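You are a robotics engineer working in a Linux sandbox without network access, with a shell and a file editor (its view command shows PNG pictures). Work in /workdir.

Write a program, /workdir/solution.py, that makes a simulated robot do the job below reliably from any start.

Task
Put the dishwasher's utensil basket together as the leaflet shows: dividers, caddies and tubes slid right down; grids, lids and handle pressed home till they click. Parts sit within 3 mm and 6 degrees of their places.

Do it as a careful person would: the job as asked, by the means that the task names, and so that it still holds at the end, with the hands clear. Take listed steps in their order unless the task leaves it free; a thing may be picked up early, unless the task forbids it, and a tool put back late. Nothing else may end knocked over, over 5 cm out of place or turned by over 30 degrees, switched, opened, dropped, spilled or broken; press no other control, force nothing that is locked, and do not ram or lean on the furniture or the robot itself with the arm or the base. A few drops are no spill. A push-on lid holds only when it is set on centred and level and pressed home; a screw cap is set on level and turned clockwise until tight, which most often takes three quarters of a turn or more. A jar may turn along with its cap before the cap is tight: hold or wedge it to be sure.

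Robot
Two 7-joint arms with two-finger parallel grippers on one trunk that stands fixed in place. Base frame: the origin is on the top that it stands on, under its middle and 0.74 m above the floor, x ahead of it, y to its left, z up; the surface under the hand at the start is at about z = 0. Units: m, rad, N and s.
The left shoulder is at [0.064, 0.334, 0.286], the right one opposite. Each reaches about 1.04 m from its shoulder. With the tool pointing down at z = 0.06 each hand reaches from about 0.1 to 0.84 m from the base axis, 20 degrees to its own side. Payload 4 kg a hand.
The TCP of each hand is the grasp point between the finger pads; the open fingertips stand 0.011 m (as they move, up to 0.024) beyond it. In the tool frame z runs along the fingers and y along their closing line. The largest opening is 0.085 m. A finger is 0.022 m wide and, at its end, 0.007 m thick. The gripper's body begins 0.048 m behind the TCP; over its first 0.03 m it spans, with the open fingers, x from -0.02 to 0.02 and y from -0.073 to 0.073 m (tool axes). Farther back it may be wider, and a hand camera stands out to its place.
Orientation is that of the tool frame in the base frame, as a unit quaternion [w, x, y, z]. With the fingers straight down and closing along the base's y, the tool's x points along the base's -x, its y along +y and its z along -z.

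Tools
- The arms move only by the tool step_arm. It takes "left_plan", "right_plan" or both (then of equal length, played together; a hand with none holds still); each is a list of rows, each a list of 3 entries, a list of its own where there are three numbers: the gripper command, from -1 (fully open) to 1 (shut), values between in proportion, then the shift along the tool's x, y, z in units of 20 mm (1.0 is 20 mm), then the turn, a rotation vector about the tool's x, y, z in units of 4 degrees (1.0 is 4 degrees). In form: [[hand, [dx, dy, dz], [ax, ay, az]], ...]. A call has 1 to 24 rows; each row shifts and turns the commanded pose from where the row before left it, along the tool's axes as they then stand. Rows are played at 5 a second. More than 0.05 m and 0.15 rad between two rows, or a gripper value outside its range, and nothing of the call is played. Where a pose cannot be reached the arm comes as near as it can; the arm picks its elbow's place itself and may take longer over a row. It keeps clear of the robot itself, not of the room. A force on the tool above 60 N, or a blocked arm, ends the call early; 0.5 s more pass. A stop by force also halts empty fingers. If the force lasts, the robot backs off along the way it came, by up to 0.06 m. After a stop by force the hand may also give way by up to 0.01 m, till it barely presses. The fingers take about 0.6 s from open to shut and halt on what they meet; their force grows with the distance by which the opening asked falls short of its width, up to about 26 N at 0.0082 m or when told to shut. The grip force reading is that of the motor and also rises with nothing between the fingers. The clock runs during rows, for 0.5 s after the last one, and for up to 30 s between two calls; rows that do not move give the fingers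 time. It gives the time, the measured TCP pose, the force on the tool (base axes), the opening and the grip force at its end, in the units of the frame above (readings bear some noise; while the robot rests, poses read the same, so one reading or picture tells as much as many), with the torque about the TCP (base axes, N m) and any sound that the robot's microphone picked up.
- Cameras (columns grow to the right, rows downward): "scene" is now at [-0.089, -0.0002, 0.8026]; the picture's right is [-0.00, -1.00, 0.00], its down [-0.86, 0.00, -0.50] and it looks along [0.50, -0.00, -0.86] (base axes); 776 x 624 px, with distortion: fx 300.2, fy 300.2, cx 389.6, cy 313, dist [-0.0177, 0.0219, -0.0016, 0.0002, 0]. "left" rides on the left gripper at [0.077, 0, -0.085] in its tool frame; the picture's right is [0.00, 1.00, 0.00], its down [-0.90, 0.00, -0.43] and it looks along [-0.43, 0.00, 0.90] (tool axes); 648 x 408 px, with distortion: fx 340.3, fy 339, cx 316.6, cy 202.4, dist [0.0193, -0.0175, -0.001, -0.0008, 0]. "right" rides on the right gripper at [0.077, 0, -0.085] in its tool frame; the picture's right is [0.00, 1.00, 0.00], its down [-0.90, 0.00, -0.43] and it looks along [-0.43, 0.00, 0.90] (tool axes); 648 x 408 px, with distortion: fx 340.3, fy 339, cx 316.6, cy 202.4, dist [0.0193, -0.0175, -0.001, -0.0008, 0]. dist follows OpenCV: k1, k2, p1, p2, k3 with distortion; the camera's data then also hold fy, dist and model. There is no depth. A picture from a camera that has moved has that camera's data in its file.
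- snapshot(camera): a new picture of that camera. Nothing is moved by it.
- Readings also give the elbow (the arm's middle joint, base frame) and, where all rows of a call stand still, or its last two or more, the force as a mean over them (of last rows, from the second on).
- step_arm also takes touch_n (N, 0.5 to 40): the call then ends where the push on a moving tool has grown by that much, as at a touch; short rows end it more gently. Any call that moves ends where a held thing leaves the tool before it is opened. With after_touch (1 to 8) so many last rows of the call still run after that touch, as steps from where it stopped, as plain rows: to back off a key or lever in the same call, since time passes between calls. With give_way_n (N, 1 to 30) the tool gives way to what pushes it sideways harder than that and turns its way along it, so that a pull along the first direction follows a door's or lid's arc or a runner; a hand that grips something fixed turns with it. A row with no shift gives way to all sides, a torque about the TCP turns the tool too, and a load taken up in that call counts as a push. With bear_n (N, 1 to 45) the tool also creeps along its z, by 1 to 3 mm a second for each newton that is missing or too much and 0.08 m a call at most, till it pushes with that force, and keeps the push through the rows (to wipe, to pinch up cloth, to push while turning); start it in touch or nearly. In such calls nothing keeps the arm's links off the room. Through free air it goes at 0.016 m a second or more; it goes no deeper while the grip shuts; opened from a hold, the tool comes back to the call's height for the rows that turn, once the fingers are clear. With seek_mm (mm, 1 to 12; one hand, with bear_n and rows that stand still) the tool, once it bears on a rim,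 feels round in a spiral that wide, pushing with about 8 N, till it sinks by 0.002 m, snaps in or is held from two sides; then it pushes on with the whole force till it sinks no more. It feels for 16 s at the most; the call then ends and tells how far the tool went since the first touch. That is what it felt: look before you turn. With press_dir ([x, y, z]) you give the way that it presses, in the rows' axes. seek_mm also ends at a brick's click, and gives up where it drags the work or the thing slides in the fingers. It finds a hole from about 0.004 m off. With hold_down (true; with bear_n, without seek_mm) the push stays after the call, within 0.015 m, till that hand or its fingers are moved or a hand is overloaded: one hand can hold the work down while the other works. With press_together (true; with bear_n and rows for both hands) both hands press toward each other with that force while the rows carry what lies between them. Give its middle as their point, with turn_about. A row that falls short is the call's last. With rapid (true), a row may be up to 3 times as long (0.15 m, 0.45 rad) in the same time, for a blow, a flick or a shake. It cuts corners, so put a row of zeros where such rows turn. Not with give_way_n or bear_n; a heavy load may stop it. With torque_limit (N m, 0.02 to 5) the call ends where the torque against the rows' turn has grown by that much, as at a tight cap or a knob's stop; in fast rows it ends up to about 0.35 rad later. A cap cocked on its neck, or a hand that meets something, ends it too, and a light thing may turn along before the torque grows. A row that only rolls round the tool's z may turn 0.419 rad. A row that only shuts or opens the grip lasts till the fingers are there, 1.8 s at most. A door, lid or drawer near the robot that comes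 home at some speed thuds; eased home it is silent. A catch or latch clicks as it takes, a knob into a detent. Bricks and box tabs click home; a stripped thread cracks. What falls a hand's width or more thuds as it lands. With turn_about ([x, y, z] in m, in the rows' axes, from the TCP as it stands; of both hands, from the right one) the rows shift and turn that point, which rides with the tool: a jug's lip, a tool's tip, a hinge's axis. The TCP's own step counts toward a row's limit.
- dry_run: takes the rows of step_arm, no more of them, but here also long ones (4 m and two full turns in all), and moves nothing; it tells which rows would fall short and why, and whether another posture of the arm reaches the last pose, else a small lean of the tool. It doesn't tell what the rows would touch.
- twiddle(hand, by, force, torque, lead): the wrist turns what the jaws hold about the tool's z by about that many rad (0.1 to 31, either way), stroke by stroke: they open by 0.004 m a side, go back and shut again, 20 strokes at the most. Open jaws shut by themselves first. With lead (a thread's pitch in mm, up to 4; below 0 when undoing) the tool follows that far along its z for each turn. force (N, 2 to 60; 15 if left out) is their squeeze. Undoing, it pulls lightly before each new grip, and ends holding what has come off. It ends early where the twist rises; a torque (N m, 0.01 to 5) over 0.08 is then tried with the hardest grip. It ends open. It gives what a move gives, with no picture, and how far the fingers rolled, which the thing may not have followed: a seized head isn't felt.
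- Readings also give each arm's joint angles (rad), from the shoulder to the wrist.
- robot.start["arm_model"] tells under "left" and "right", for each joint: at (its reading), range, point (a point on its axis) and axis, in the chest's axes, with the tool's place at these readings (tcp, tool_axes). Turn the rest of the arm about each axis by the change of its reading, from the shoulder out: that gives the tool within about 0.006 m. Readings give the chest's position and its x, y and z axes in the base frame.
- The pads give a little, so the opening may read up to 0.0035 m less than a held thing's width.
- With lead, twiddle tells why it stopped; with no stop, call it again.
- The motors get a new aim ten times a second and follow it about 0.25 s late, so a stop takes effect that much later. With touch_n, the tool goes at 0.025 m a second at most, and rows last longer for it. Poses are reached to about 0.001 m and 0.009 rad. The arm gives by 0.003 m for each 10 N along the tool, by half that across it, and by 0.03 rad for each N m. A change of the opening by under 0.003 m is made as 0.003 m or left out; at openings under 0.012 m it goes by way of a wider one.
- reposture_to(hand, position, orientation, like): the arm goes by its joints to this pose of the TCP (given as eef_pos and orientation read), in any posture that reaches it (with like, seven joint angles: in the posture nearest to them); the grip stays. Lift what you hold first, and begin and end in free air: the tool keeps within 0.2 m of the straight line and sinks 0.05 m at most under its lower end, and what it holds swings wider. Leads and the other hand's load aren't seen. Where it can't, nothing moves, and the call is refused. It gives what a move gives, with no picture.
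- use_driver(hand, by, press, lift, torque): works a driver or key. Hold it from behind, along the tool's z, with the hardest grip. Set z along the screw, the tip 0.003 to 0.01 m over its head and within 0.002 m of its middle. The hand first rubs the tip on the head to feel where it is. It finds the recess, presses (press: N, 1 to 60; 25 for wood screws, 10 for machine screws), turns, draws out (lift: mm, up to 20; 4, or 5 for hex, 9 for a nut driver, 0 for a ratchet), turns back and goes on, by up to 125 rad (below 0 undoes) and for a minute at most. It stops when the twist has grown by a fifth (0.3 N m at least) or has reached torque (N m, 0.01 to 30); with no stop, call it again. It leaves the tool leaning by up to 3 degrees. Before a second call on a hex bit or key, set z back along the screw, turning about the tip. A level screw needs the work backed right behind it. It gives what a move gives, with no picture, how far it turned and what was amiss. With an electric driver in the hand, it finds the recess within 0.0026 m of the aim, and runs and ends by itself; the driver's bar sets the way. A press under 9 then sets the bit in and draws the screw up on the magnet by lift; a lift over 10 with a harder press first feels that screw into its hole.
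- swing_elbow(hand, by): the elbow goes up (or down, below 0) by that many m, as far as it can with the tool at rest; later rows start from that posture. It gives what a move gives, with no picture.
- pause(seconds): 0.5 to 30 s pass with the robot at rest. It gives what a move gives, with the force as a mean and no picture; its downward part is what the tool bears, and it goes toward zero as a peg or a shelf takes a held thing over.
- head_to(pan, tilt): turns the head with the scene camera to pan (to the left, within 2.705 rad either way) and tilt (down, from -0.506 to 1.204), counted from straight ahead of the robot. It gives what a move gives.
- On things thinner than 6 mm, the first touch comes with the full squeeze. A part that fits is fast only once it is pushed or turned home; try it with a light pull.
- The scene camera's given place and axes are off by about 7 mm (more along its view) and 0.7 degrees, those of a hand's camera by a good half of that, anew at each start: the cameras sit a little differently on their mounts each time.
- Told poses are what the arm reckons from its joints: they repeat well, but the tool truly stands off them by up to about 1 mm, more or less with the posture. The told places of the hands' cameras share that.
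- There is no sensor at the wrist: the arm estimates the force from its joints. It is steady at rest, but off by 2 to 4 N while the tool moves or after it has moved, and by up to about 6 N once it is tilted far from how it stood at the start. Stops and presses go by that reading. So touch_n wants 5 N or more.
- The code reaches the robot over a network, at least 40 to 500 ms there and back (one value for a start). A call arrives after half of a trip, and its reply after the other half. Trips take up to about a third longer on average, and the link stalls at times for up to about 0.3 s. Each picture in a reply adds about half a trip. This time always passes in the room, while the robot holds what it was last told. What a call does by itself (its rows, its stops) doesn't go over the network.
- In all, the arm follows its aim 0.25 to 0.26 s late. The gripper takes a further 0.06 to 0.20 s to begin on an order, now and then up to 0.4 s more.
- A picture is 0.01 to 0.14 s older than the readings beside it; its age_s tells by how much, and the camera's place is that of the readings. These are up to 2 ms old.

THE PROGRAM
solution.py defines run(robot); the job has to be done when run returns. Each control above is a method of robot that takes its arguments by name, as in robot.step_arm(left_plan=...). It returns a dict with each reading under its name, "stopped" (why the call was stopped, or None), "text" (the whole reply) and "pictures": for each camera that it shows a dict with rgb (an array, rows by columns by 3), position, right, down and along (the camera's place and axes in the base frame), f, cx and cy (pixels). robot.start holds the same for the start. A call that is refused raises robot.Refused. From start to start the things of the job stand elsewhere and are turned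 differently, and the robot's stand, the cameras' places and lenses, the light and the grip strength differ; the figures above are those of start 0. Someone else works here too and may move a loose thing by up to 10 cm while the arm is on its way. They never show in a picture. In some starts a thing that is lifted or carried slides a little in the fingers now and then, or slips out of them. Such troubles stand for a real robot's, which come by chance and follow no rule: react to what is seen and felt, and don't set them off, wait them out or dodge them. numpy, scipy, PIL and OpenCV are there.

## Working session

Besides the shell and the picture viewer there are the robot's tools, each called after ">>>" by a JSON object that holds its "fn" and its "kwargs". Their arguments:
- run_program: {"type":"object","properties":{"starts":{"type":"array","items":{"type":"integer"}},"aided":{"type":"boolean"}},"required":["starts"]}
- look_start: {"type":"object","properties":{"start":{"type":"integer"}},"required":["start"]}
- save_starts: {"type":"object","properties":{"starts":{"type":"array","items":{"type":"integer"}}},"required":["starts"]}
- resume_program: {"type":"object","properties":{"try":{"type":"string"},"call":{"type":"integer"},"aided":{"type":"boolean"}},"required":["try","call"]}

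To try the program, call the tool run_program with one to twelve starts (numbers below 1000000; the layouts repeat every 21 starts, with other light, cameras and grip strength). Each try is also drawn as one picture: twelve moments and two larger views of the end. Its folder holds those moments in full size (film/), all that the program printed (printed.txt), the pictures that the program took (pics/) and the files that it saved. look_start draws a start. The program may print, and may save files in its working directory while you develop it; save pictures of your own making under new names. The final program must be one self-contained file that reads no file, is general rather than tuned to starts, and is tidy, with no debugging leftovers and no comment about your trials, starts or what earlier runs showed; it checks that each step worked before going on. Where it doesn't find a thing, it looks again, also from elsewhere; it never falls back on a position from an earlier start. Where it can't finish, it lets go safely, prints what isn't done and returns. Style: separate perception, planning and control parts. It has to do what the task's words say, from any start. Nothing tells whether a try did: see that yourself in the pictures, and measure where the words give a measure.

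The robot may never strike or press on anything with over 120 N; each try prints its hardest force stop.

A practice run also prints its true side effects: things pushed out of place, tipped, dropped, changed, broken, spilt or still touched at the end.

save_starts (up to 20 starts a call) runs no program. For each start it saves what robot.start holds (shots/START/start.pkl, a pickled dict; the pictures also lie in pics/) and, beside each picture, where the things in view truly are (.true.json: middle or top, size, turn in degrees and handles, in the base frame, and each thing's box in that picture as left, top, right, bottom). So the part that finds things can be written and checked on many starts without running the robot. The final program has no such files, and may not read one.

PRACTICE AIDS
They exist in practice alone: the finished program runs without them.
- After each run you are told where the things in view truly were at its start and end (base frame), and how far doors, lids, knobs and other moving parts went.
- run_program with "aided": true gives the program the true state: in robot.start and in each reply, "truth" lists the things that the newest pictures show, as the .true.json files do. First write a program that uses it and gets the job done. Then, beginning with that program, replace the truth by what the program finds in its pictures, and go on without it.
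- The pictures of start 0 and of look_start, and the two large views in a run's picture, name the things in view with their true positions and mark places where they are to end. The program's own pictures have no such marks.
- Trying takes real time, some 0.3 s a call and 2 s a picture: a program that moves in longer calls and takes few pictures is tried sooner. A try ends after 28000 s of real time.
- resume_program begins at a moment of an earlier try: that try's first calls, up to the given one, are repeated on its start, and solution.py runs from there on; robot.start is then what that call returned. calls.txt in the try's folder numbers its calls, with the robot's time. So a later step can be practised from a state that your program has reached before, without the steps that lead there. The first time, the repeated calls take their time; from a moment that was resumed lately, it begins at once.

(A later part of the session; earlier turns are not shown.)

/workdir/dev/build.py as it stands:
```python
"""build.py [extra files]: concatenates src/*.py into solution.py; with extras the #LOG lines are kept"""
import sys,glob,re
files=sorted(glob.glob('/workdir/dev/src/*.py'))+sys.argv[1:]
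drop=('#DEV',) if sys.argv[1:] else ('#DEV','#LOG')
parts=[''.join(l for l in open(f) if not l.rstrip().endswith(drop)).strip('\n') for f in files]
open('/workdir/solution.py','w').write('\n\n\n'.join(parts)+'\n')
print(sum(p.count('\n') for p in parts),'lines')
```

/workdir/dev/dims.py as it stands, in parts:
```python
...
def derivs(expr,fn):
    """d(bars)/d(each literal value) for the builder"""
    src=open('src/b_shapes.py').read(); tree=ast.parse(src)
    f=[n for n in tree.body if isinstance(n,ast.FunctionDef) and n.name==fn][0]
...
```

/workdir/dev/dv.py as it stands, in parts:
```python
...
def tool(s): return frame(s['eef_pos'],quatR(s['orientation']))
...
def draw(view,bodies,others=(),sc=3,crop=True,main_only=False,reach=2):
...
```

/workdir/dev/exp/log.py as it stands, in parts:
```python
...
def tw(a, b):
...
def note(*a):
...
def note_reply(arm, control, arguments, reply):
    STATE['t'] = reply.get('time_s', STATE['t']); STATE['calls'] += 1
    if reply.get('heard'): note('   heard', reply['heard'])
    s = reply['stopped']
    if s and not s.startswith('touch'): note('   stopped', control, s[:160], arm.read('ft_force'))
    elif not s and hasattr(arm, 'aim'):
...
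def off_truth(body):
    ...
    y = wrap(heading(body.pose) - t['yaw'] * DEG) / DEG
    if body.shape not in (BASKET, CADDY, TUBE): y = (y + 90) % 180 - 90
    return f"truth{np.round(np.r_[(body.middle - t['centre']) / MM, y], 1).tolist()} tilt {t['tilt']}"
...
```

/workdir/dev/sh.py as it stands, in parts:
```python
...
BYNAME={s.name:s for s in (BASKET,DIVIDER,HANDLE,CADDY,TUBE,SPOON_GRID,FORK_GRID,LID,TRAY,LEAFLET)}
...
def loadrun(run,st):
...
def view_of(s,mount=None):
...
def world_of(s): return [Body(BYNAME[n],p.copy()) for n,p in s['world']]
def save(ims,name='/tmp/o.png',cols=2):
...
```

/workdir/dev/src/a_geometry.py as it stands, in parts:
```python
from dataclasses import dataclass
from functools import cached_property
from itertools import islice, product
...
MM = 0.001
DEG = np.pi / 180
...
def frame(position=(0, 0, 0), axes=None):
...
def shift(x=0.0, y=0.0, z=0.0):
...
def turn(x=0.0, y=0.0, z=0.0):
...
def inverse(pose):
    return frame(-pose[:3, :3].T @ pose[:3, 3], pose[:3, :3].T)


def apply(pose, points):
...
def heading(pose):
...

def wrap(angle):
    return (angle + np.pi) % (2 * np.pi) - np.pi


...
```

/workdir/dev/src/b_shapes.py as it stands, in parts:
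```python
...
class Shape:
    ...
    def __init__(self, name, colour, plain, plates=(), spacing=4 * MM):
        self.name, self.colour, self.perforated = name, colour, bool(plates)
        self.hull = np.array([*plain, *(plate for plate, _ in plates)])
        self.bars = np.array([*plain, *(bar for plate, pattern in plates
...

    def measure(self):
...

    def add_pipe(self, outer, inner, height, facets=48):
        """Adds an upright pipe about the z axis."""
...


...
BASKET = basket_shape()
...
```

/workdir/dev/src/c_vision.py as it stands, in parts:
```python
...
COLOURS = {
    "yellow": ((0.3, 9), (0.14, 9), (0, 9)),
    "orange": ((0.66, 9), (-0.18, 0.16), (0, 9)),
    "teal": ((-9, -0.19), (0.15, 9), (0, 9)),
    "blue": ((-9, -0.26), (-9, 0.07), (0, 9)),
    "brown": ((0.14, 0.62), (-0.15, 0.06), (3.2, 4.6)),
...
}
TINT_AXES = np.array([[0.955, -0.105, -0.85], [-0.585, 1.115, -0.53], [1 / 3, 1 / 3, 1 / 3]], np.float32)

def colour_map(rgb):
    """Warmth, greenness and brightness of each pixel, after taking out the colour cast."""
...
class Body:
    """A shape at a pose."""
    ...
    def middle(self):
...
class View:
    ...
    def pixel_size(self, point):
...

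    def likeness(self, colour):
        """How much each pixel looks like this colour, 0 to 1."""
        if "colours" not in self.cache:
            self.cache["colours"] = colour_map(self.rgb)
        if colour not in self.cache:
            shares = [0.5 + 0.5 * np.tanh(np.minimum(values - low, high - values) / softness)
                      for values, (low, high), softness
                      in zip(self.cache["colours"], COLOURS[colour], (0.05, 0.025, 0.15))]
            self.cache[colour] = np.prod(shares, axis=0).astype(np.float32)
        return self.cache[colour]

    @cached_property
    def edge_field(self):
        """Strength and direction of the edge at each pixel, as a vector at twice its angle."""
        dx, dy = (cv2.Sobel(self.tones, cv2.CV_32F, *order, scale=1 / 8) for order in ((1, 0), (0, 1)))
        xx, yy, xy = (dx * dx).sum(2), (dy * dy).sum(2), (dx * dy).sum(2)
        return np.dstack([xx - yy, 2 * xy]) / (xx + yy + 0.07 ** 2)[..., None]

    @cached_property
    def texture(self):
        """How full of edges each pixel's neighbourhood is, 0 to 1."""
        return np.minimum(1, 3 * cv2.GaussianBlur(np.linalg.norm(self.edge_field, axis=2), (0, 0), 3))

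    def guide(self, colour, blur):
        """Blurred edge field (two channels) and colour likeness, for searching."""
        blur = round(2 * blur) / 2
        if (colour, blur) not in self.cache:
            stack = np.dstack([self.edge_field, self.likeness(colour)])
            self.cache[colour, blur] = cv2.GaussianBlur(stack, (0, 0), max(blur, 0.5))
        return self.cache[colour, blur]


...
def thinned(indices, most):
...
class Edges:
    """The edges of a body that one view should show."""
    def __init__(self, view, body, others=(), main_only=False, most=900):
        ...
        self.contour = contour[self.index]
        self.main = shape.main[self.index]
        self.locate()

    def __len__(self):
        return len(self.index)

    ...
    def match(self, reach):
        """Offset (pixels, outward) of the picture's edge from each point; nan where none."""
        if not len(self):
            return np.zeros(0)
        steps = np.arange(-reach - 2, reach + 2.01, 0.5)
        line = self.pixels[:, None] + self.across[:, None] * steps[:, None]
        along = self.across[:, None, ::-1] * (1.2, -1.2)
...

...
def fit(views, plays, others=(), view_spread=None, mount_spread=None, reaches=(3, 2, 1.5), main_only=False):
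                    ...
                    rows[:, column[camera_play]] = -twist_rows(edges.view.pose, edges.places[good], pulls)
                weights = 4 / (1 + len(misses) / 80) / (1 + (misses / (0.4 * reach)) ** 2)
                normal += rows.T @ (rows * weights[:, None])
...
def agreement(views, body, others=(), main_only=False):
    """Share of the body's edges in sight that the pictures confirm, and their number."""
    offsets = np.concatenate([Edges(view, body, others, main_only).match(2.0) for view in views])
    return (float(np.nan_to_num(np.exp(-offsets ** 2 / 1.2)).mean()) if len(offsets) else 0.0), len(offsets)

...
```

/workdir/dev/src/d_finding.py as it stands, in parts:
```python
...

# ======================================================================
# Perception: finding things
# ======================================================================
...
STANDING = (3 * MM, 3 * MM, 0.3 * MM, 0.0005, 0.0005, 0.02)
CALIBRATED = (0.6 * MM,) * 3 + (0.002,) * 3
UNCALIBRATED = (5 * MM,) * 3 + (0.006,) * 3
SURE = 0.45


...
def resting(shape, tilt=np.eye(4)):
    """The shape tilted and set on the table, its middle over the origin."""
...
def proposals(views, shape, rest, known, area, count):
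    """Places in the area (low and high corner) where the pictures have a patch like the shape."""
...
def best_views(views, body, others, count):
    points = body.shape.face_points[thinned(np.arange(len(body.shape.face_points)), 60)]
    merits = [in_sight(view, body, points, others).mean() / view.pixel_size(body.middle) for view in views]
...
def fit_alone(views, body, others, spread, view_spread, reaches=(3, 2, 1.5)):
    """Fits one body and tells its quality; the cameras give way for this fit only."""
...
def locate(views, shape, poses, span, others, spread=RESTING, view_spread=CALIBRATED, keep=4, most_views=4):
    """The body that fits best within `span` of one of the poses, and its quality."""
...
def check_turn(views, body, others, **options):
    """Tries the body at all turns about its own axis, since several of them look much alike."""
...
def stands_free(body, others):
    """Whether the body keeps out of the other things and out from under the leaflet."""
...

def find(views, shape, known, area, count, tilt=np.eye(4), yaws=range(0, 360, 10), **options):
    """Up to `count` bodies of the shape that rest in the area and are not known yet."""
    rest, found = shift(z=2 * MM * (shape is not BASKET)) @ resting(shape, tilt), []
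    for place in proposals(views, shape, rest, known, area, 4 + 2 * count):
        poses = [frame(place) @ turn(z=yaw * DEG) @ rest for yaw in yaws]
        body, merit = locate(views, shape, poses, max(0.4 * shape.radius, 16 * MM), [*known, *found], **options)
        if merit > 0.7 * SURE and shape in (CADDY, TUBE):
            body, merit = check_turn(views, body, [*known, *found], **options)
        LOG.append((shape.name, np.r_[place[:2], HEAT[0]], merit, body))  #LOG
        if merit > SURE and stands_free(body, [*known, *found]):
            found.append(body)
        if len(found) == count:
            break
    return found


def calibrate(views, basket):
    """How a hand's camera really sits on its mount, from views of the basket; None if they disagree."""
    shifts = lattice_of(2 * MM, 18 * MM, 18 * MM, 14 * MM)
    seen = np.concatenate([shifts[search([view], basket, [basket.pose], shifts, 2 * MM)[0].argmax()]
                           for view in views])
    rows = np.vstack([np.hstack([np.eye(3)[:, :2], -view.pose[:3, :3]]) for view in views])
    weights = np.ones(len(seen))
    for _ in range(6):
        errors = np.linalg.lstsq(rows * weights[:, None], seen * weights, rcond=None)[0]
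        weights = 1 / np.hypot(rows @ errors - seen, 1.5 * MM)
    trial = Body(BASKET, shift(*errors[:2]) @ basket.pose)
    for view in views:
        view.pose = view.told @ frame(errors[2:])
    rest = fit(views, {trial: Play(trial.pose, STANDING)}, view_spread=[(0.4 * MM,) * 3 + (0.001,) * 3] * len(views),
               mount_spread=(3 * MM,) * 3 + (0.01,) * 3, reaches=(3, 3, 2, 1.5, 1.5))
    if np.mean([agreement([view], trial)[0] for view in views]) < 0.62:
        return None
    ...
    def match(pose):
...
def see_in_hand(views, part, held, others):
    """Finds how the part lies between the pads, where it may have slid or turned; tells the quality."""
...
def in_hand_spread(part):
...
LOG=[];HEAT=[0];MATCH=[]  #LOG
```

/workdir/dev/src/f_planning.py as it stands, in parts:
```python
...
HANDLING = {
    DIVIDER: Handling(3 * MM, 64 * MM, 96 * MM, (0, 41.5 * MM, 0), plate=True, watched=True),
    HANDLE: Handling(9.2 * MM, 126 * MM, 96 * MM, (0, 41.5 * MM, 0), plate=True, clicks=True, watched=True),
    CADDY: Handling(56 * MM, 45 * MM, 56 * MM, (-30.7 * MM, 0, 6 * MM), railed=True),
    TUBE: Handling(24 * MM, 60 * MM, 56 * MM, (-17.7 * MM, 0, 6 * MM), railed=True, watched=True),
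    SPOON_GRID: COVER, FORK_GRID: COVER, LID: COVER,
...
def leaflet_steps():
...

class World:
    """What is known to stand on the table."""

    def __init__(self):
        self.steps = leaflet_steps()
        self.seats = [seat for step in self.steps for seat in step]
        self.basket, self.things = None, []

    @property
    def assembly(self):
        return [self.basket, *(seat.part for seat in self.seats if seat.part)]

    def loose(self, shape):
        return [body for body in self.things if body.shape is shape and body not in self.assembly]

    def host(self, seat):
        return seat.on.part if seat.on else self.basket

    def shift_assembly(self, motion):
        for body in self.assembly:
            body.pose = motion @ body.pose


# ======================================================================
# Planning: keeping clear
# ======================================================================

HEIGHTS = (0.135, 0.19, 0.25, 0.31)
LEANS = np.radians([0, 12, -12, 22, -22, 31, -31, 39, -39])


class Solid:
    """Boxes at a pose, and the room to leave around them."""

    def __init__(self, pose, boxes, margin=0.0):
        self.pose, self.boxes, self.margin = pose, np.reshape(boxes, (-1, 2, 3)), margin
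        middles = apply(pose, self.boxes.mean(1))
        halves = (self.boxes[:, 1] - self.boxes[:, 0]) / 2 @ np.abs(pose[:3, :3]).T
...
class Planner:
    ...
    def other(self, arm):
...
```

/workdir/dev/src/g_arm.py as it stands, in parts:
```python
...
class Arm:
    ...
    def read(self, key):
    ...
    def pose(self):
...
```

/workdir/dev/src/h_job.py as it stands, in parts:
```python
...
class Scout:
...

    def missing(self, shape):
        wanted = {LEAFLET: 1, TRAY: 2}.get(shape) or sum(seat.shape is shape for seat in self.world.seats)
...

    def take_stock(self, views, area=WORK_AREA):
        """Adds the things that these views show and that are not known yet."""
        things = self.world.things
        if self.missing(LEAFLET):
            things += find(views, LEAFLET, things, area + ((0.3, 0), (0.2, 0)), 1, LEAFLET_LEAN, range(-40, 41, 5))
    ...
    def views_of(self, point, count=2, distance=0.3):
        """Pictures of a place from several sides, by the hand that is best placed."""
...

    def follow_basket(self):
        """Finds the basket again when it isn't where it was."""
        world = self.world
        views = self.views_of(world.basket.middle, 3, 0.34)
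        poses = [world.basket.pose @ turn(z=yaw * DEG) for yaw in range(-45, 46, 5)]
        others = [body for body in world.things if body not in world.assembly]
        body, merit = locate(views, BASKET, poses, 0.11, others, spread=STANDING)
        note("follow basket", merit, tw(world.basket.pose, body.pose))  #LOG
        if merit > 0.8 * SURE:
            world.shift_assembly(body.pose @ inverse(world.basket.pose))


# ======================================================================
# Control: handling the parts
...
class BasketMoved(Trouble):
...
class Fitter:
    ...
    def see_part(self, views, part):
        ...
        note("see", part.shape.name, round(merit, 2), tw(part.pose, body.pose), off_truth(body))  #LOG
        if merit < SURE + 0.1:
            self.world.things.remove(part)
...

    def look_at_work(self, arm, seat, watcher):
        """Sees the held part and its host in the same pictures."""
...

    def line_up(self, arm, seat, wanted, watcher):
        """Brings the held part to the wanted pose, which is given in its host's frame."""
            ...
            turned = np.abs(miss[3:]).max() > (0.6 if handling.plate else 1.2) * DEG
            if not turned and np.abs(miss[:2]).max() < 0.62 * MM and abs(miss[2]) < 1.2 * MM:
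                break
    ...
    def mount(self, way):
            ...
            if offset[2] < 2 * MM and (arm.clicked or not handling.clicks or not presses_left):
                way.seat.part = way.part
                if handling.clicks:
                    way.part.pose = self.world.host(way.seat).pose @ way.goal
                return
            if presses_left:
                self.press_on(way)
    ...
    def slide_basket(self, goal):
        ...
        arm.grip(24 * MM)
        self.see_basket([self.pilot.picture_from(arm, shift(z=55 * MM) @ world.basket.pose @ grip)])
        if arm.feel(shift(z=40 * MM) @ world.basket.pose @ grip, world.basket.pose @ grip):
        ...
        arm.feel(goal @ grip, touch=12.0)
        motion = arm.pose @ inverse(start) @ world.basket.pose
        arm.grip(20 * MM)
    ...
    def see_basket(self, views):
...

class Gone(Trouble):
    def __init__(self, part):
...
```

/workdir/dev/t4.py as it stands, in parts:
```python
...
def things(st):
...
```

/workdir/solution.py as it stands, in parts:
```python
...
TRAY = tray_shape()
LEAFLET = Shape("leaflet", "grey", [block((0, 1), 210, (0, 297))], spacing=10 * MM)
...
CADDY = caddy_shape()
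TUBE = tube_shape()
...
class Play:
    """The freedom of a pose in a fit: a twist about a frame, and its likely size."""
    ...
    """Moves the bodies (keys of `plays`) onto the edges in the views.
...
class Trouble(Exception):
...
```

View /tmp/o.png

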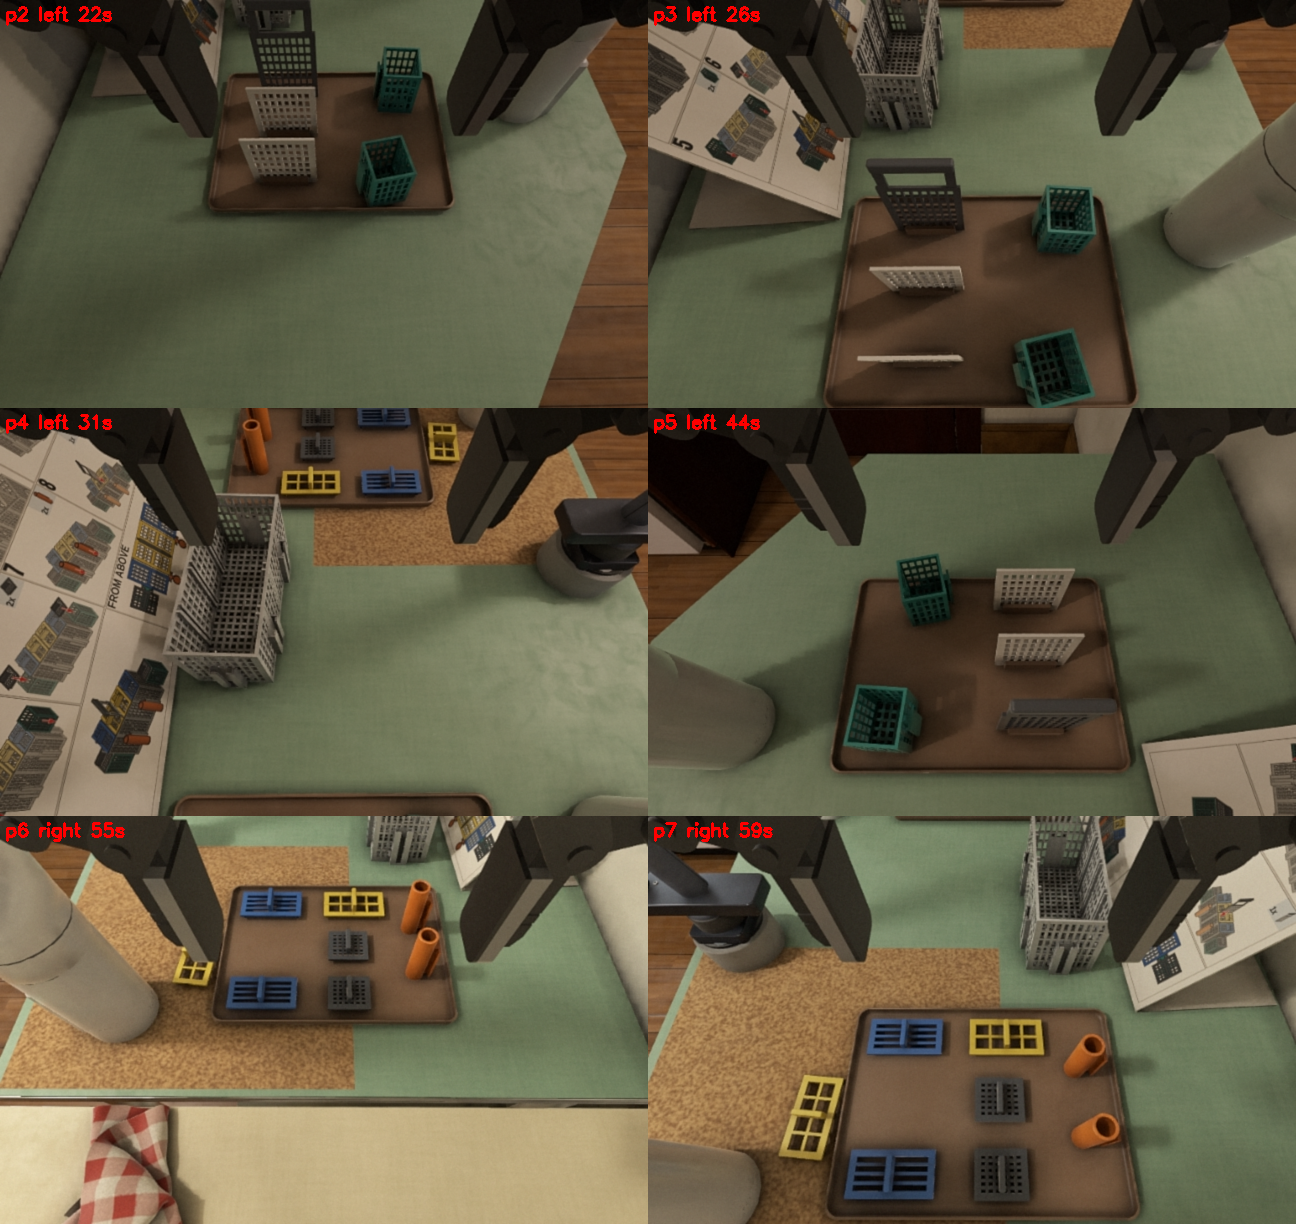

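```bash
cd /workdir/dev; cp -r src src_v1; python3 - <<'EOF'
import re
def sub(path, old, new, count=1):
    s=open(path).read()
    assert s.count(old)>=1, (path, old)
    open(path,'w').write(s.replace(old,new) if count==0 else s.replace(old,new,count))
sub('src/a_geometry.py','from dataclasses import dataclass\n','from copy import copy\nfrom dataclasses import dataclass\n')
sub('src/b_shapes.py','''        self.name, self.colour, self.perforated = name, colour, bool(plates)
''','''        self.name, self.colours, self.perforated = name, (colour,), bool(plates)
''')
sub('src/b_shapes.py','''    def add_pipe(self''','''    def joined(self, other, pose):
        """This shape with another one fixed to it, at a pose that is turned by right angles only."""
        whole, axes = copy(self), pose[:3, :3].T
        whole.colours = tuple(dict.fromkeys(self.colours + other.colours))
        added = dict(hull=np.sort(apply(pose, other.hull), axis=1), bars=np.sort(apply(pose, other.bars), axis=1),
                     points=apply(pose, other.points), directions=other.directions @ axes,
                     normals=other.normals @ axes, main=other.main, smooth=other.smooth,
                     face_points=apply(pose, other.face_points), face_normals=other.face_normals @ axes)
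        for name, values in added.items():
            setattr(whole, name, np.concatenate([getattr(self, name), values]))
        whole.measure()
        return whole

    def add_pipe(self''')
sub('src/c_vision.py','''    def likeness(self, colour):
        """How much each pixel looks like this colour, 0 to 1."""
        if "colours" not in self.cache:
            self.cache["colours"] = colour_map(self.rgb)
        if colour not in self.cache:
            shares = [0.5 + 0.5 * np.tanh(np.minimum(values - low, high - values) / softness)
                      for values, (low, high), softness
                      in zip(self.cache["colours"], COLOURS[colour], (0.05, 0.025, 0.15))]
            self.cache[colour] = np.prod(shares, axis=0).astype(np.float32)
        return self.cache[colour]
''','''    @cached_property
    def tints(self):
        return colour_map(self.rgb)

    def likeness(self, colours):
        """How much each pixel looks like one of these colours, 0 to 1."""
        if colours not in self.cache:
            shares = [[0.5 + 0.5 * np.tanh(np.minimum(values - low, high - values) / softness)
                       for values, (low, high), softness in zip(self.tints, COLOURS[colour], (0.05, 0.025, 0.15))]
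                      for colour in colours]
            self.cache[colours] = np.prod(shares, axis=1).max(0).astype(np.float32)
        return self.cache[colours]
''')
sub('src/c_vision.py','''    def guide(self, colour, blur):''','''    def guide(self, colours, blur):''')
sub('src/c_vision.py','''        if (colour, blur) not in self.cache:
            stack = np.dstack([self.edge_field, self.likeness(colour)])
            self.cache[colour, blur] = cv2.GaussianBlur(stack, (0, 0), max(blur, 0.5))
        return self.cache[colour, blur]''','''        if (colours, blur) not in self.cache:
            stack = np.dstack([self.edge_field, self.likeness(colours)])
            self.cache[colours, blur] = cv2.GaussianBlur(stack, (0, 0), max(blur, 0.5))
        return self.cache[colours, blur]''')
for f in ('src/c_vision.py','src/d_finding.py'):
    s=open(f).read(); s=re.sub(r'shape\.colour\b','shape.colours',s); open(f,'w').write(s)
EOF
grep -n "\.colour\b" src/*.py
cat > t6.py <<'EOF'
from sh import *
sh=loadrun(11,1)
W=world_of(sh[63]); basket=W[0]
S=BASKET
for step in leaflet_steps()[:3]:
    for seat in step: S=S.joined(seat.shape,seat.pose)
print(len(S.bars),len(S.points))
ims=[]
for k in (63,64,71,78,79,86,92,99):
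    v=view_of(sh[k]); Wk=world_of(sh[k])
    b=Body(S,basket.pose.copy())
    held=Body(BYNAME[sh[k]['load']],v.tool@sh[k]['held'])
    others=[held]
    t=time.time()
    m0=agreement([v],b,others)
    q=fit_alone([v],b,others,STANDING,(0.4*MM,)*3+(0.002,)*3,(3,3,2,1.5))
    print(k,m0,round(q,2),agreement([v],b,others),tw(basket.pose,b.pose),round(time.time()-t,2))
    t=time.time()
    poses=[basket.pose@turn(z=y*DEG) for y in range(-6,7,2)]
    b2,q2=locate([v],S,poses,10*MM,others,spread=STANDING)
    print('   locate',round(q2,2),tw(basket.pose,b2.pose),round(time.time()-t,2))
    ims.append(draw(v,[b],others,sc=2))
save(ims[:4])
EOF
python3 t6.py
```

```text
239 10456
63 (0.27558698229269235, 320) 0.75 (0.7833123812701778, 312) [-0.41  1.5  -0.06  0.   -0.    0.26] 0.1
   locate 0.0 [ 0.  0.  0. -0.  0. -6.] 0.0
64 (0.18218657715257286, 304) 0.6 (0.5186522686529306, 258) [-0.48  1.18  0.01  0.01 -0.    0.19] 0.08
   locate 0.61 [-0.47  1.2   0.01  0.01 -0.    0.17] 0.14
71 (0.2119520862258519, 277) 0.61 (0.46164277958738237, 275) [-0.4   1.19  0.02  0.01 -0.    0.2 ] 0.08
   locate 0.61 [-0.46  1.12  0.02  0.01 -0.    0.22] 0.15
78 (0.24911578046627342, 312) 0.78 (0.8151280025275919, 319) [ 0.21  1.49  0.03 -0.    0.    0.24] 0.08
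   locate 0.78 [ 0.29  1.51  0.02 -0.   -0.    0.25] 0.16
79 (0.2041879397248588, 254) 0.21 (0.22550943257929196, 267) [ 0.71  0.5  -0.07 -0.    0.    0.47] 0.09
   locate 0.7 [0.49 1.58 0.02 0.   0.   0.25] 0.15
86 (0.22558613245726714, 355) 0.77 (0.8117346069488626, 351) [ 0.43  1.63 -0.04 -0.    0.    0.28] 0.09
   locate 0.77 [ 0.43  1.7  -0.03 -0.    0.    0.28] 0.15
92 (0.2925309109649326, 369) 0.79 (0.4890032650493833, 383) [ 0.17  0.63  0.03  0.01 -0.    0.23] 0.09
   locate 0.79 [ 0.23  0.73  0.03  0.01 -0.    0.26] 0.17
99 (0.3557263689469081, 416) 0.82 (0.8263807439059963, 422) [0.35 1.32 0.05 0.   0.   0.18] 0.09
   locate 0.82 [0.35 1.43 0.04 0.   0.   0.19] 0.16
```

View /tmp/o.png

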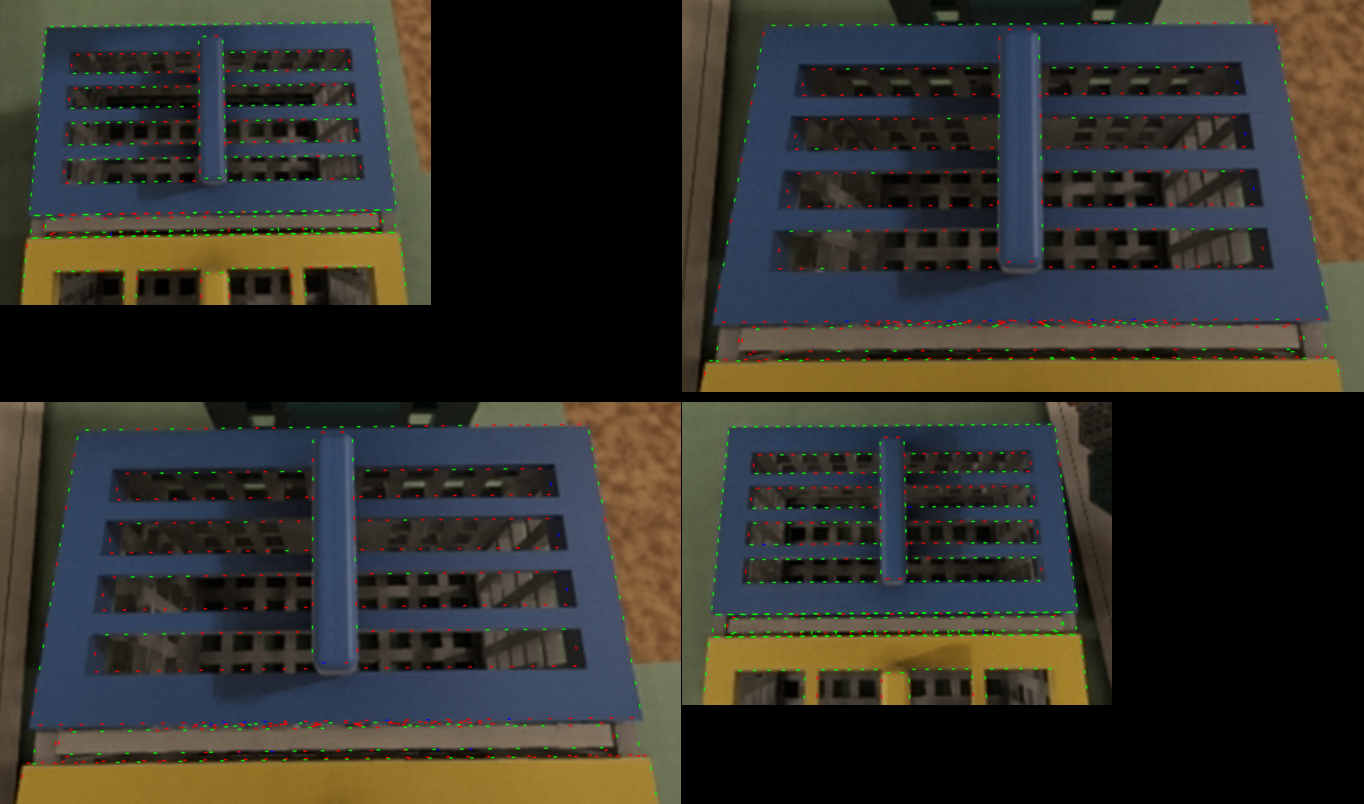

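```bash
cd /workdir/dev; cat > ed.py <<'EOF'
def sub(path, old, new):
    path='/workdir/dev/src/'+path if '/' not in path else path
    s=open(path).read()
    assert s.count(old)==1, (path, s.count(old), old)
    open(path,'w').write(s.replace(old,new))
def between(path, start, end, new):
    """replaces from `start` up to (not including) `end`"""
    path='/workdir/dev/src/'+path if '/' not in path else path
    s=open(path).read()
    assert s.count(start)==1, (path, s.count(start), start)
    i=s.index(start); j=s.index(end,i+1) if end else len(s)
    open(path,'w').write(s[:i]+new+s[j:])
EOF
python3 - <<'EOF'
from ed import *
sub('c_vision.py','''        self.main = shape.main[self.index]
        self.locate()
''','''        self.locate()
        pixel = view.pixel_size(self.places.mean(0)) if len(self) else FINEST
        self.scale = np.clip(FINEST / pixel, 1, 2)
''')
sub('c_vision.py','''        """Offset (pixels, outward) of the picture's edge from each point; nan where none."""
        if not len(self):
            return np.zeros(0)
''','''        """Offset (pixels, outward) of the picture's edge from each point; nan where none."""
        if not len(self):
            return np.zeros(0)
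        reach = round(2 * reach * self.scale) / 2
''')
sub('c_vision.py','''(1 + (misses / (0.4 * reach)) ** 2)''','''(1 + (misses / (0.4 * reach * edges.scale)) ** 2)''')
sub('c_vision.py','''    offsets = np.concatenate([Edges(view, body, others, main_only).match(2.0) for view in views])
''','''    seen = [Edges(view, body, others, main_only) for view in views]
    offsets = np.concatenate([edges.match(2.0) / edges.scale for edges in seen])
''')
sub('c_vision.py','''TINT_AXES = np''','''FINEST = 0.6 * MM     # the shapes are no truer than this, however small a pixel is
TINT_AXES = np''')
sub('d_finding.py','''thinned(np.arange(len(body.shape.face_points)), 60)]''','''thinned(np.arange(len(body.shape.face_points)), 300)]''')
EOF
python3 t6.py
```

```text
239 10456
63 (0.29011754079071217, 320) 0.77 (0.8038036745360785, 312) [-0.42  1.51 -0.05 -0.   -0.    0.26] 0.1
   locate 0.77 [-0.42  1.53 -0.04 -0.   -0.    0.26] 0.15
64 (0.27158005519025963, 304) 0.73 (0.47468344727223327, 279) [-0.5   0.82  0.04  0.02 -0.    0.17] 0.09
   locate 0.73 [-0.53  0.84  0.02  0.02 -0.    0.18] 0.16
71 (0.28984474686294753, 277) 0.73 (0.47809793168156844, 280) [-0.44  0.89  0.05  0.02 -0.    0.23] 0.1
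   locate 0.73 [-0.49  0.91  0.03  0.02 -0.    0.24] 0.16
78 (0.26841014752460085, 312) 0.79 (0.8268918630059187, 319) [ 0.21  1.5   0.03 -0.    0.    0.24] 0.09
   locate 0.79 [ 0.28  1.52  0.02 -0.    0.    0.25] 0.15
79 (0.2656449778355648, 254) 0.79 (0.7912856612969483, 270) [ 0.48  1.69  0.07 -0.    0.    0.23] 0.08
   locate 0.79 [ 0.5   2.17  0.07 -0.02  0.    0.25] 0.15
86 (0.22835330925588254, 355) 0.78 (0.8157731412575111, 351) [ 0.43  1.64 -0.04 -0.    0.    0.28] 0.09
   locate 0.78 [ 0.43  1.71 -0.03 -0.    0.    0.28] 0.16
92 (0.2925309109649326, 369) 0.79 (0.4890032650493833, 383) [ 0.17  0.63  0.03  0.01 -0.    0.23] 0.08
   locate 0.79 [ 0.23  0.73  0.03  0.01 -0.    0.26] 0.15
99 (0.3557263689469081, 416) 0.82 (0.8263807439059963, 422) [0.35 1.32 0.05 0.   0.   0.18] 0.1
   locate 0.82 [0.35 1.43 0.04 0.   0.   0.19] 0.16
```

```bash
cd /workdir/runs/011_start1; sed -n '440,445p;476,484p' calls.txt | cut -c1-420; cat printed.txt | tail -5 | cut -c1-300; grep -n "c44[23]\|c479\|c48[01]" log.txt | cut -c1-300
```

```text
440 914.0 s reposture_to
441 915.1 s pause
442 915.3 s snapshot
443 916.9 s step_arm
444 919.4 s reposture_to
445 924.8 s step_arm
476 990.5 s reposture_to
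477 991.7 s pause
478 991.8 s snapshot
479 993.6 s step_arm
480 994.7 s step_arm
481 997.1 s reposture_to
482 998.2 s step_arm
483 999.5 s step_arm
484 1002.4 s reposture_to
Stopped: the left arm finds no way to its goal
Not done: caddy, caddy lid, caddy lid, tube, tube, handle
137: 915.1 c442 p92 work [0.78 0.28] held [ 0.6  0.7 -2.3  0.2 -0.  -0.1] host [-0.   4.4 -1.6 -0.  -0.   0.1]
138: 915.1 c442 p92 TROUBLE the basket isn't where it was
139: 916.9 c443 p92    short left step_arm [-0.2 -0.1  4.8  0.1 -0.   0.3] [ 0.29  0.31 -0.06  1.63  0.02  1.21  1.24] 
148: 993.6 c479 p99    short left step_arm [-0.1  0.5 24.2 -0.2 -0.  -0.3] [ 0.09  0.29 -0.38  1.36  0.1   1.52  1.16] 
149: 994.7 c480 p99    short left step_arm [-0.1  0.4 36.2 -0.   0.1 -0.3] [ 0.1   0.29 -0.38  1.22  0.1   1.66  1.16] 
```

```bash
cd /workdir/dev; python3 -c "
from sh import *
sh=loadrun(11,1)
for k in (20,40,50,60,63,64,70,78,79,86,92,99): print(k, np.linalg.svd(sh[k]['world'][0][1][:3,:3])[1]-1, '%.1e'%(np.linalg.det(sh[k]['world'][0][1][:3,:3])-1))
"
```

```text
20 [ 0.  0. -0.] 1.1e-15
40 [ 0. -0. -0.] 1.7e-11
50 [ 0. -0. -0.] 4.1e-09
60 [ 0. -0. -0.] 3.0e-06
63 [ 0. -0. -0.] 9.0e-06
64 [ 0. -0. -0.] 2.7e-05
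70 [ 0. -0. -0.] 8.1e-05
78 [ 0. -0. -0.] 2.2e-03
79 [ 0.01 -0.   -0.01] 6.6e-03
86 [ 0.04 -0.   -0.02] 2.0e-02
92 [ 0.13 -0.   -0.06] 6.1e-02
99 [ 0.43 -0.   -0.16] 1.9e-01
```

```bash
cd /workdir/dev
python3 - <<'EOF'
from ed import *
sub('a_geometry.py','''    return frame(-pose[:3, :3].T @ pose[:3, 3], pose[:3, :3].T)
''','''    return np.linalg.inv(pose)
''')
sub('a_geometry.py','''def wrap(angle):''','''def levelled(pose, height=0.0):
    return shift(*pose[:2, 3], height) @ turn(z=heading(pose))


def wrap(angle):''')
between('d_finding.py','def find(views','def calibrate','''def find(views, shape, known, area, count, tilt=np.eye(4), yaws=range(0, 360, 10), **options):
    """Up to `count` bodies of the shape that rest in the area and are not known yet."""
    rest, found, doubtful = shift(z=2 * MM * (shape is not BASKET)) @ resting(shape, tilt), [], []
    for place in proposals(views, shape, rest, known, area, 4 + 2 * count):
        poses = [frame(place) @ turn(z=yaw * DEG) @ rest for yaw in yaws]
        body, merit = locate(views, shape, poses, max(0.4 * shape.radius, 16 * MM), [*known, *found], **options)
        if merit > 0.7 * LIKELY and shape in (CADDY, TUBE):
            body, merit = check_turn(views, body, [*known, *found], **options)
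        LOG.append((shape.name, np.r_[place[:2], HEAT[0]], merit, body))  #LOG
        if merit > SURE and stands_free(body, [*known, *found]):
            found.append(body)
        elif merit > LIKELY:
            doubtful.append((merit, body))
        if len(found) == count:
            break
    for _, body in sorted(doubtful, key=lambda item: -item[0]):
        if len(found) < count and stands_free(body, [*known, *found]):
            found.append(body)
    return found


def follow(views, body, others, spread=STANDING):
    """Where a body is now that has stayed about where it was, and the quality of that."""
    others, near = [other for other in others if other is not body], Body(body.shape, body.pose)
    results = [(near, fit_alone(views, near, others, spread, CALIBRATED, (3, 3, 2, 1.5)))]
    if results[0][1] < SURE:
        poses = [body.pose @ turn(z=yaw * DEG) for yaw in range(-8, 9, 2)]
        results.append(locate(views, body.shape, poses, 14 * MM, others, spread))
    return max(results, key=lambda result: result[1])


''')
sub('d_finding.py','SURE = 0.45\n','LIKELY, SURE = 0.45, 0.66      # qualities of a fit\n')
between('f_planning.py','class World:','''# ======================================================================
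# Planning: keeping clear''','''class World:
    """What is known to stand on the table."""

    def __init__(self):
        self.steps = leaflet_steps()
        self.seats = [seat for step in self.steps for seat in step]
        self.basket, self.things = None, []

    @property
    def assembly(self):
        return [self.basket, *(seat.part for seat in self.seats if seat.part in self.things)]

    def loose(self, shape):
        return [body for body in self.things if body.shape is shape and body not in self.assembly]

    def missing(self, shape):
        wanted = {LEAFLET: 1, TRAY: 2}.get(shape) or sum(seat.shape is shape and not seat.part for seat in self.seats)
        return wanted - len(self.loose(shape))

    def host(self, seat):
        return seat.on.part if seat.on else self.basket

    def fill(self, seat, part):
        """Notes the part as seated; one that has no play becomes a piece of its host."""
        seat.part, host = part, self.host(seat)
        if not HANDLING[seat.shape].railed:
            host.shape = host.shape.joined(seat.shape, seat.pose)
            self.things.remove(part)

    def put(self, body, pose):
        """Gives a body a new pose; what hangs on the basket goes along with that."""
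        motion = pose @ inverse(body.pose)
        for each in self.assembly if body is self.basket else [body]:
            each.pose = motion @ each.pose


''')
s=open('src/h_job.py').read()
s=s.replace('0.8 * SURE','0.8 * LIKELY').replace('0.7 * SURE','0.7 * LIKELY').replace('SURE + 0.1','LIKELY + 0.1').replace('< SURE','< LIKELY').replace('self.missing(','self.world.missing(')
open('src/h_job.py','w').write(s)
between('h_job.py','    def missing(self','    def take_stock','')
between('h_job.py','    def follow_basket','''# ======================================================================
# Control: handling''','''    def follow_basket(self):
        """Finds the basket again when it isn't where it was."""
        world, basket = self.world, self.world.basket
        views = self.views_of(basket.middle, 3, 0.34)
        poses = [levelled(basket.pose) @ turn(z=yaw * DEG) for yaw in range(-45, 46, 5)]
        others = [body for body in world.things if body not in world.assembly]
        body, merit = locate(views, basket.shape, poses, 0.11, others, spread=STANDING)
        note("follow basket", merit, tw(basket.pose, body.pose))  #LOG
        if merit > LIKELY:
            world.put(basket, body.pose)


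''')
between('h_job.py','    def look_at_work','    def line_up','''    def see_host(self, views, host):
        """Updates the pose of the basket, or of a caddy on it."""
        before = host.pose  #LOG
        self.world.put(host, levelled(host.pose))
        body, merit = follow(views, host, self.world.things)
        STATE['host'] = merit  #LOG
        if merit < LIKELY:
            note("host", round(merit, 2), tw(before, body.pose))  #LOG
            raise BasketMoved("the basket isn't where it was")
        self.world.put(host, body.pose)

    def look_at_work(self, arm, seat, watcher):
        """Sees the held part and its host in the same pictures."""
        world, part, host = self.world, arm.load, self.world.host(seat)
        views = [self.pilot.picture(each) for each in (arm, watcher) if each]
        tool, before = views[0].tool, host.pose
        merit = see_in_hand(views, part, arm.held, world.things)
        if merit < 0.8 * LIKELY:
            note("in hand", round(merit, 2), tw(arm.held, inverse(tool) @ part.pose))  #LOG
            raise Trouble(f"the {part.shape.name} isn't seen in the hand")
        held = arm.held  #LOG
        arm.held = inverse(tool) @ part.pose
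        self.see_host(views, host)
        seen = Body(host.shape, host.pose)
        fit(views, {part: Play(tool, in_hand_spread(part)), seen: Play(host.pose, STANDING)},
            [body for body in world.things if body is not host], WORK_VIEWS[:len(views)], reaches=(3, 2, 1.5))
        world.put(host, seen.pose)
        arm.held = inverse(tool) @ part.pose
        note("work", np.round([merit, STATE['host']], 2), "held", tw(held, arm.held), "host", tw(before, host.pose))  #LOG

''')
sub('d_finding.py','UNCALIBRATED = ','WORK_VIEWS = [(0.4 * MM,) * 3 + (0.002,) * 3, (0.8 * MM,) * 3 + (0.003,) * 3]\nUNCALIBRATED = ')
sub('h_job.py','''        for _ in range(6):
            self.look_at_work(arm, seat, watcher)''','''        for leeway in np.arange(0.6, 1.1, 0.1) * MM:
            self.look_at_work(arm, seat, watcher)''')
sub('h_job.py','''np.abs(miss[:2]).max() < 0.62 * MM and''','''np.abs(miss[:2]).max() < leeway and''')
sub('h_job.py','''                way.seat.part = way.part
                if handling.clicks:
                    way.part.pose = self.world.host(way.seat).pose @ way.goal
                return
''','''                self.world.fill(way.seat, way.part)
                return
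''')
sub('h_job.py','''        self.see_basket([self.pilot.picture_from(arm, shift(z=55 * MM) @ world.basket.pose @ grip)])''','''        self.see_host([self.pilot.picture_from(arm, shift(z=55 * MM) @ world.basket.pose @ grip)], world.basket)''')
between('h_job.py','''        motion = arm.pose @ inverse(start)''','class Gone','''        world.put(world.basket, levelled(arm.pose @ inverse(start) @ world.basket.pose))
        arm.grip(20 * MM)
        arm.rise(55 * MM, stride=12 * MM)
        self.see_host([self.pilot.picture(arm)], world.basket)
        note("slid", round(STATE['host'], 2), tw(goal, world.basket.pose))  #LOG


''')
sub('/workdir/dev/exp/log.py',"if s and not s.startswith('touch'):","if s and 'changed by as much as was asked' not in s:")
sub('/workdir/dev/exp/log.py',"if body.shape not in (BASKET, CADDY, TUBE):","if body.shape.name not in ('basket', 'caddy', 'tube'):")
sub('/workdir/dev/exp/log.py',"    if reply.get('heard'): note('   heard', reply['heard'])","    if reply.get('heard') and reply['heard'] != 'snap': note('   heard', reply['heard'])")
EOF
grep -n "SURE\|shift_assembly\|see_basket" src/*.py; python3 build.py exp/log.py; python3 -m pyflakes ../solution.py 2>/dev/null | head
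```

```text
src/d_finding.py:13:LIKELY, SURE = 0.45, 0.66      # qualities of a fit
src/d_finding.py:175:        if merit > SURE and stands_free(body, [*known, *found]):
src/d_finding.py:191:    if results[0][1] < SURE:
2020 lines
```

>>> {"fn": "run_program", "kwargs": {"starts": [0,1,2,3,4,5], "aided": true}}

```text
start 0: the simulator could not run this start; take another

start 1: the simulator could not run this start; take another

start 2: the simulator could not run this start; take another

start 3: the simulator could not run this start; take another

start 4: the simulator could not run this start; take another

start 5: the simulator could not run this start; take another
```

```bash
cd /workdir; ls -la runs | tail -8; ls runs/012* 2>/dev/null | head; time python3 -c "import solution; print('ok')"; df -h /workdir | tail -1; free -m
```

```text
drwxr-xr-x  4 agent agent 4096 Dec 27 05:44 010_start9
drwxr-xr-x  4 agent agent 4096 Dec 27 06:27 011_start1
drwxr-xr-x  4 agent agent 4096 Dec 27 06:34 012_start0
drwxr-xr-x  4 agent agent 4096 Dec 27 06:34 012_start1
drwxr-xr-x  4 agent agent 4096 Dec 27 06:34 012_start2
drwxr-xr-x  4 agent agent 4096 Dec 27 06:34 012_start3
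drwxr-xr-x  4 agent agent 4096 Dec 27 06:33 012_start4
drwxr-xr-x  4 agent agent 4096 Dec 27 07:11 012_start5
runs/012_start0:
log.txt
pics
printed.txt
solution.py

runs/012_start1:
log.txt
pics
printed.txt
ok
/dev/vda        252G  2.2G   79G   3% /
               total        used        free      shared  buff/cache   available
Mem:            3984         357        3548          13         297        3627
Swap:              0           0           0
real	0m0.760s
user	0m0.773s
sys	0m0.148s
```

```bash
cd /workdir/runs; for s in 0 1 2 3 4 5; do echo "== $s"; ls -la --time-style=full-iso 012_start$s | awk '{print $5,$7,$9}' | tail -n +4; ls 012_start$s/pics | wc -l; tail -3 012_start$s/printed.txt | cut -c1-200; tail -3 012_start$s/log.txt | cut -c1-200; done
```

```text
== 0
4096 06:34:28.114778162 .link
224 06:34:30.010778231 log.txt
4096 06:34:28.109588334 pics
0 06:33:17.070775565 printed.txt
98749 06:33:16.730876479 solution.py
42
 110.7 c42 p13 mount right 4 [ 0.9  0.7  4.   0.2 -0.2 -0.5]
 143.0 c55 p17 mount left 4 [ 1.4 -2.   4.1 -0.1  0.2  0.4]
 143.0 c55 p17 basket [(np.float64(0.47138644783043787), 312), (np.float64(0.28361894505409396), 220)]
== 1
4096 07:11:07.285954793 .link
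750 07:11:07.282858540 log.txt
4096 06:34:23.002220259 pics
0 06:33:04.063574684 printed.txt
98749 06:33:03.545650255 solution.py
42
 145.5 c55 p17 basket [(np.float64(0.6922438247466255), 312), (np.float64(0.28730487048422615), 220)]
 145.5 c55 p17 world basket(448,60,50|-92) leaflet(604,103,133|4) caddy(245,329,39|176) caddy(276,485,39|-168) tube(456,-189,44|179) tube(456,-269,43|179) spoon grid(370,-151,17|-90) spoon grid(147,-2
 145.5 c55 p17 == divider left from [0.399 0.476 0.053] to [0.052 0.    0.004] 0 seat lean 0 cost 0.0
== 2
4096 06:34:45.210778787 .link
222 06:34:47.134778857 log.txt
4096 06:34:45.201807306 pics
0 06:33:04.551055915 printed.txt
98749 06:33:04.222214364 solution.py
42
 131.1 c42 p13 mount right 4 [ 3.7 -0.5  9.   0.3  0.3  0.5]
 164.6 c55 p17 mount left 4 [ 0.8 -1.3 -4.7 -0.1 -0.1 -0.2]
 164.6 c55 p17 basket [(np.float64(0.3173237156646013), 312), (np.float64(0.7243245760635573), 220)]
== 3
4096 06:34:20.511582187 .link
223 06:34:21.710777928 log.txt
4096 06:34:20.510589517 pics
0 06:33:04.257713372 printed.txt
98749 06:33:03.820918948 solution.py
40
 112.4 c39 p12 mount right 3 [ 5.  -0.3 -4.1 -0.   0.5 -0.3]
 145.4 c52 p16 mount left 4 [-1.   3.5  2.1  0.2  0.2 -0. ]
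 145.4 c52 p16 basket [(np.float64(0.29034995257374563), 220), (np.float64(0.6829602444078761), 308)]
== 4
4096 07:11:03.062858386 .link
754 07:11:03.058858386 log.txt
4096 06:34:11.555801431 pics
0 06:33:04.323117928 printed.txt
98749 06:33:03.859743186 solution.py
40
 138.1 c52 p16 basket [(np.float64(0.6918118335715115), 312), (np.float64(0.26801428174017705), 220)]
 138.1 c52 p16 world basket(429,141,50|-89) leaflet(620,238,134|0) caddy(292,507,39|127) caddy(327,359,39|-80) tube(458,-141,43|-179) tube(458,-221,43|-179) spoon grid(372,-102,17|90) spoon grid(247,-
 138.1 c52 p16 == divider left from [0.409 0.438 0.053] to [0.052 0.    0.004] 0 seat lean 0 cost 0.0
== 5
4096 07:11:27.226859269 .link
1539 07:11:27.078859263 log.txt
4096 06:34:48.173745888 pics
401 07:11:27.078859263 printed.txt
6875282 07:11:27.082859264 shots.pkl
98749 06:33:16.758632787 solution.py
40
            ~~~~~~~~~~~~~~~~~~~~^~~~~~~~~~~~~~~~~
TypeError: can't multiply sequence by non-int of type 'numpy.bool'

TypeError: can't multiply sequence by non-int of type 'numpy.bool'

 164.9 c52 p16 cpu 410
```

```bash
cd /workdir/dev; cat > t7.py <<'EOF'
from sh import *
from h_job import *
import h_job, resource
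h_job.note_world=lambda w: print(' '.join(f"{b.shape.name}({b.middle[0]/MM:.0f},{b.middle[1]/MM:.0f},{b.middle[2]/MM:.0f}|{heading(b.pose)/DEG:.0f})" for b in w.things))
sh=loadrun(int(sys.argv[1]),int(sys.argv[2]))
n=int(sys.argv[3])
mounts={s['cam']:s['mount'] for s in sh}
if len(sh)<=n:
    mounts={'right':sh[n-1]['mount'],'left':None}
print({k:None if m is None else tw(np.eye(4),m) for k,m in mounts.items()})
views=[view_of(s,mounts[s['cam']]) for s in sh[2:n]]
w=World(); w.basket=world_of(sh[n-1])[0]; w.things=[w.basket]
t=time.process_time()
Scout(w,None,None).take_stock(views)
print('cpu',time.process_time()-t,'MB',resource.getrusage(0).ru_maxrss/1e3, len(LOG))
print([(n,round(m,2)) for n,_,m,_ in LOG])
EOF
python3 t7.py 11 1 18
```

```text
{'left': array([ 0.5 , -2.92, -5.56,  0.28,  0.04,  0.35]), 'right': array([ 4.07,  0.88, -1.45,  0.03, -0.09, -0.13])}
basket(455,59,50|88) leaflet(604,103,134|4) caddy(245,329,39|176) caddy(276,484,39|-168) tube(456,-189,43|-180) tube(456,-269,43|175) spoon grid(370,-152,17|90) spoon grid(148,-247,14|175) fork grid(245,-307,18|-90) fork grid(245,-151,18|-90) tray(339,-230,6|90) tray(340,401,4|90) caddy lid(359,-229,16|90) caddy lid(359,-307,16|-90) divider(399,401,52|-90) divider(399,476,53|90) handle(399,325,80|90)
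cpu 37.69317496 MB 1136.748 23
[('leaflet', 0.58), ('leaflet', 0.91), ('caddy', 0.74), ('caddy', 0.74), ('tube', 0.79), ('tube', 0.74), ('spoon grid', 0.69), ('spoon grid', 0.79), ('fork grid', 0.81), ('fork grid', 0.82), ('tray', 0.57), ('tray', 0.66), ('tray', 0.61), ('tray', np.float32(0.37)), ('tray', 0.55), ('tray', np.float32(0.46)), ('tray', 0.54), ('tray', np.float32(0.41)), ('caddy lid', 0.73), ('caddy lid', 0.81), ('divider', np.float32(0.68)), ('divider', 0.84), ('handle', 0.71)]
```

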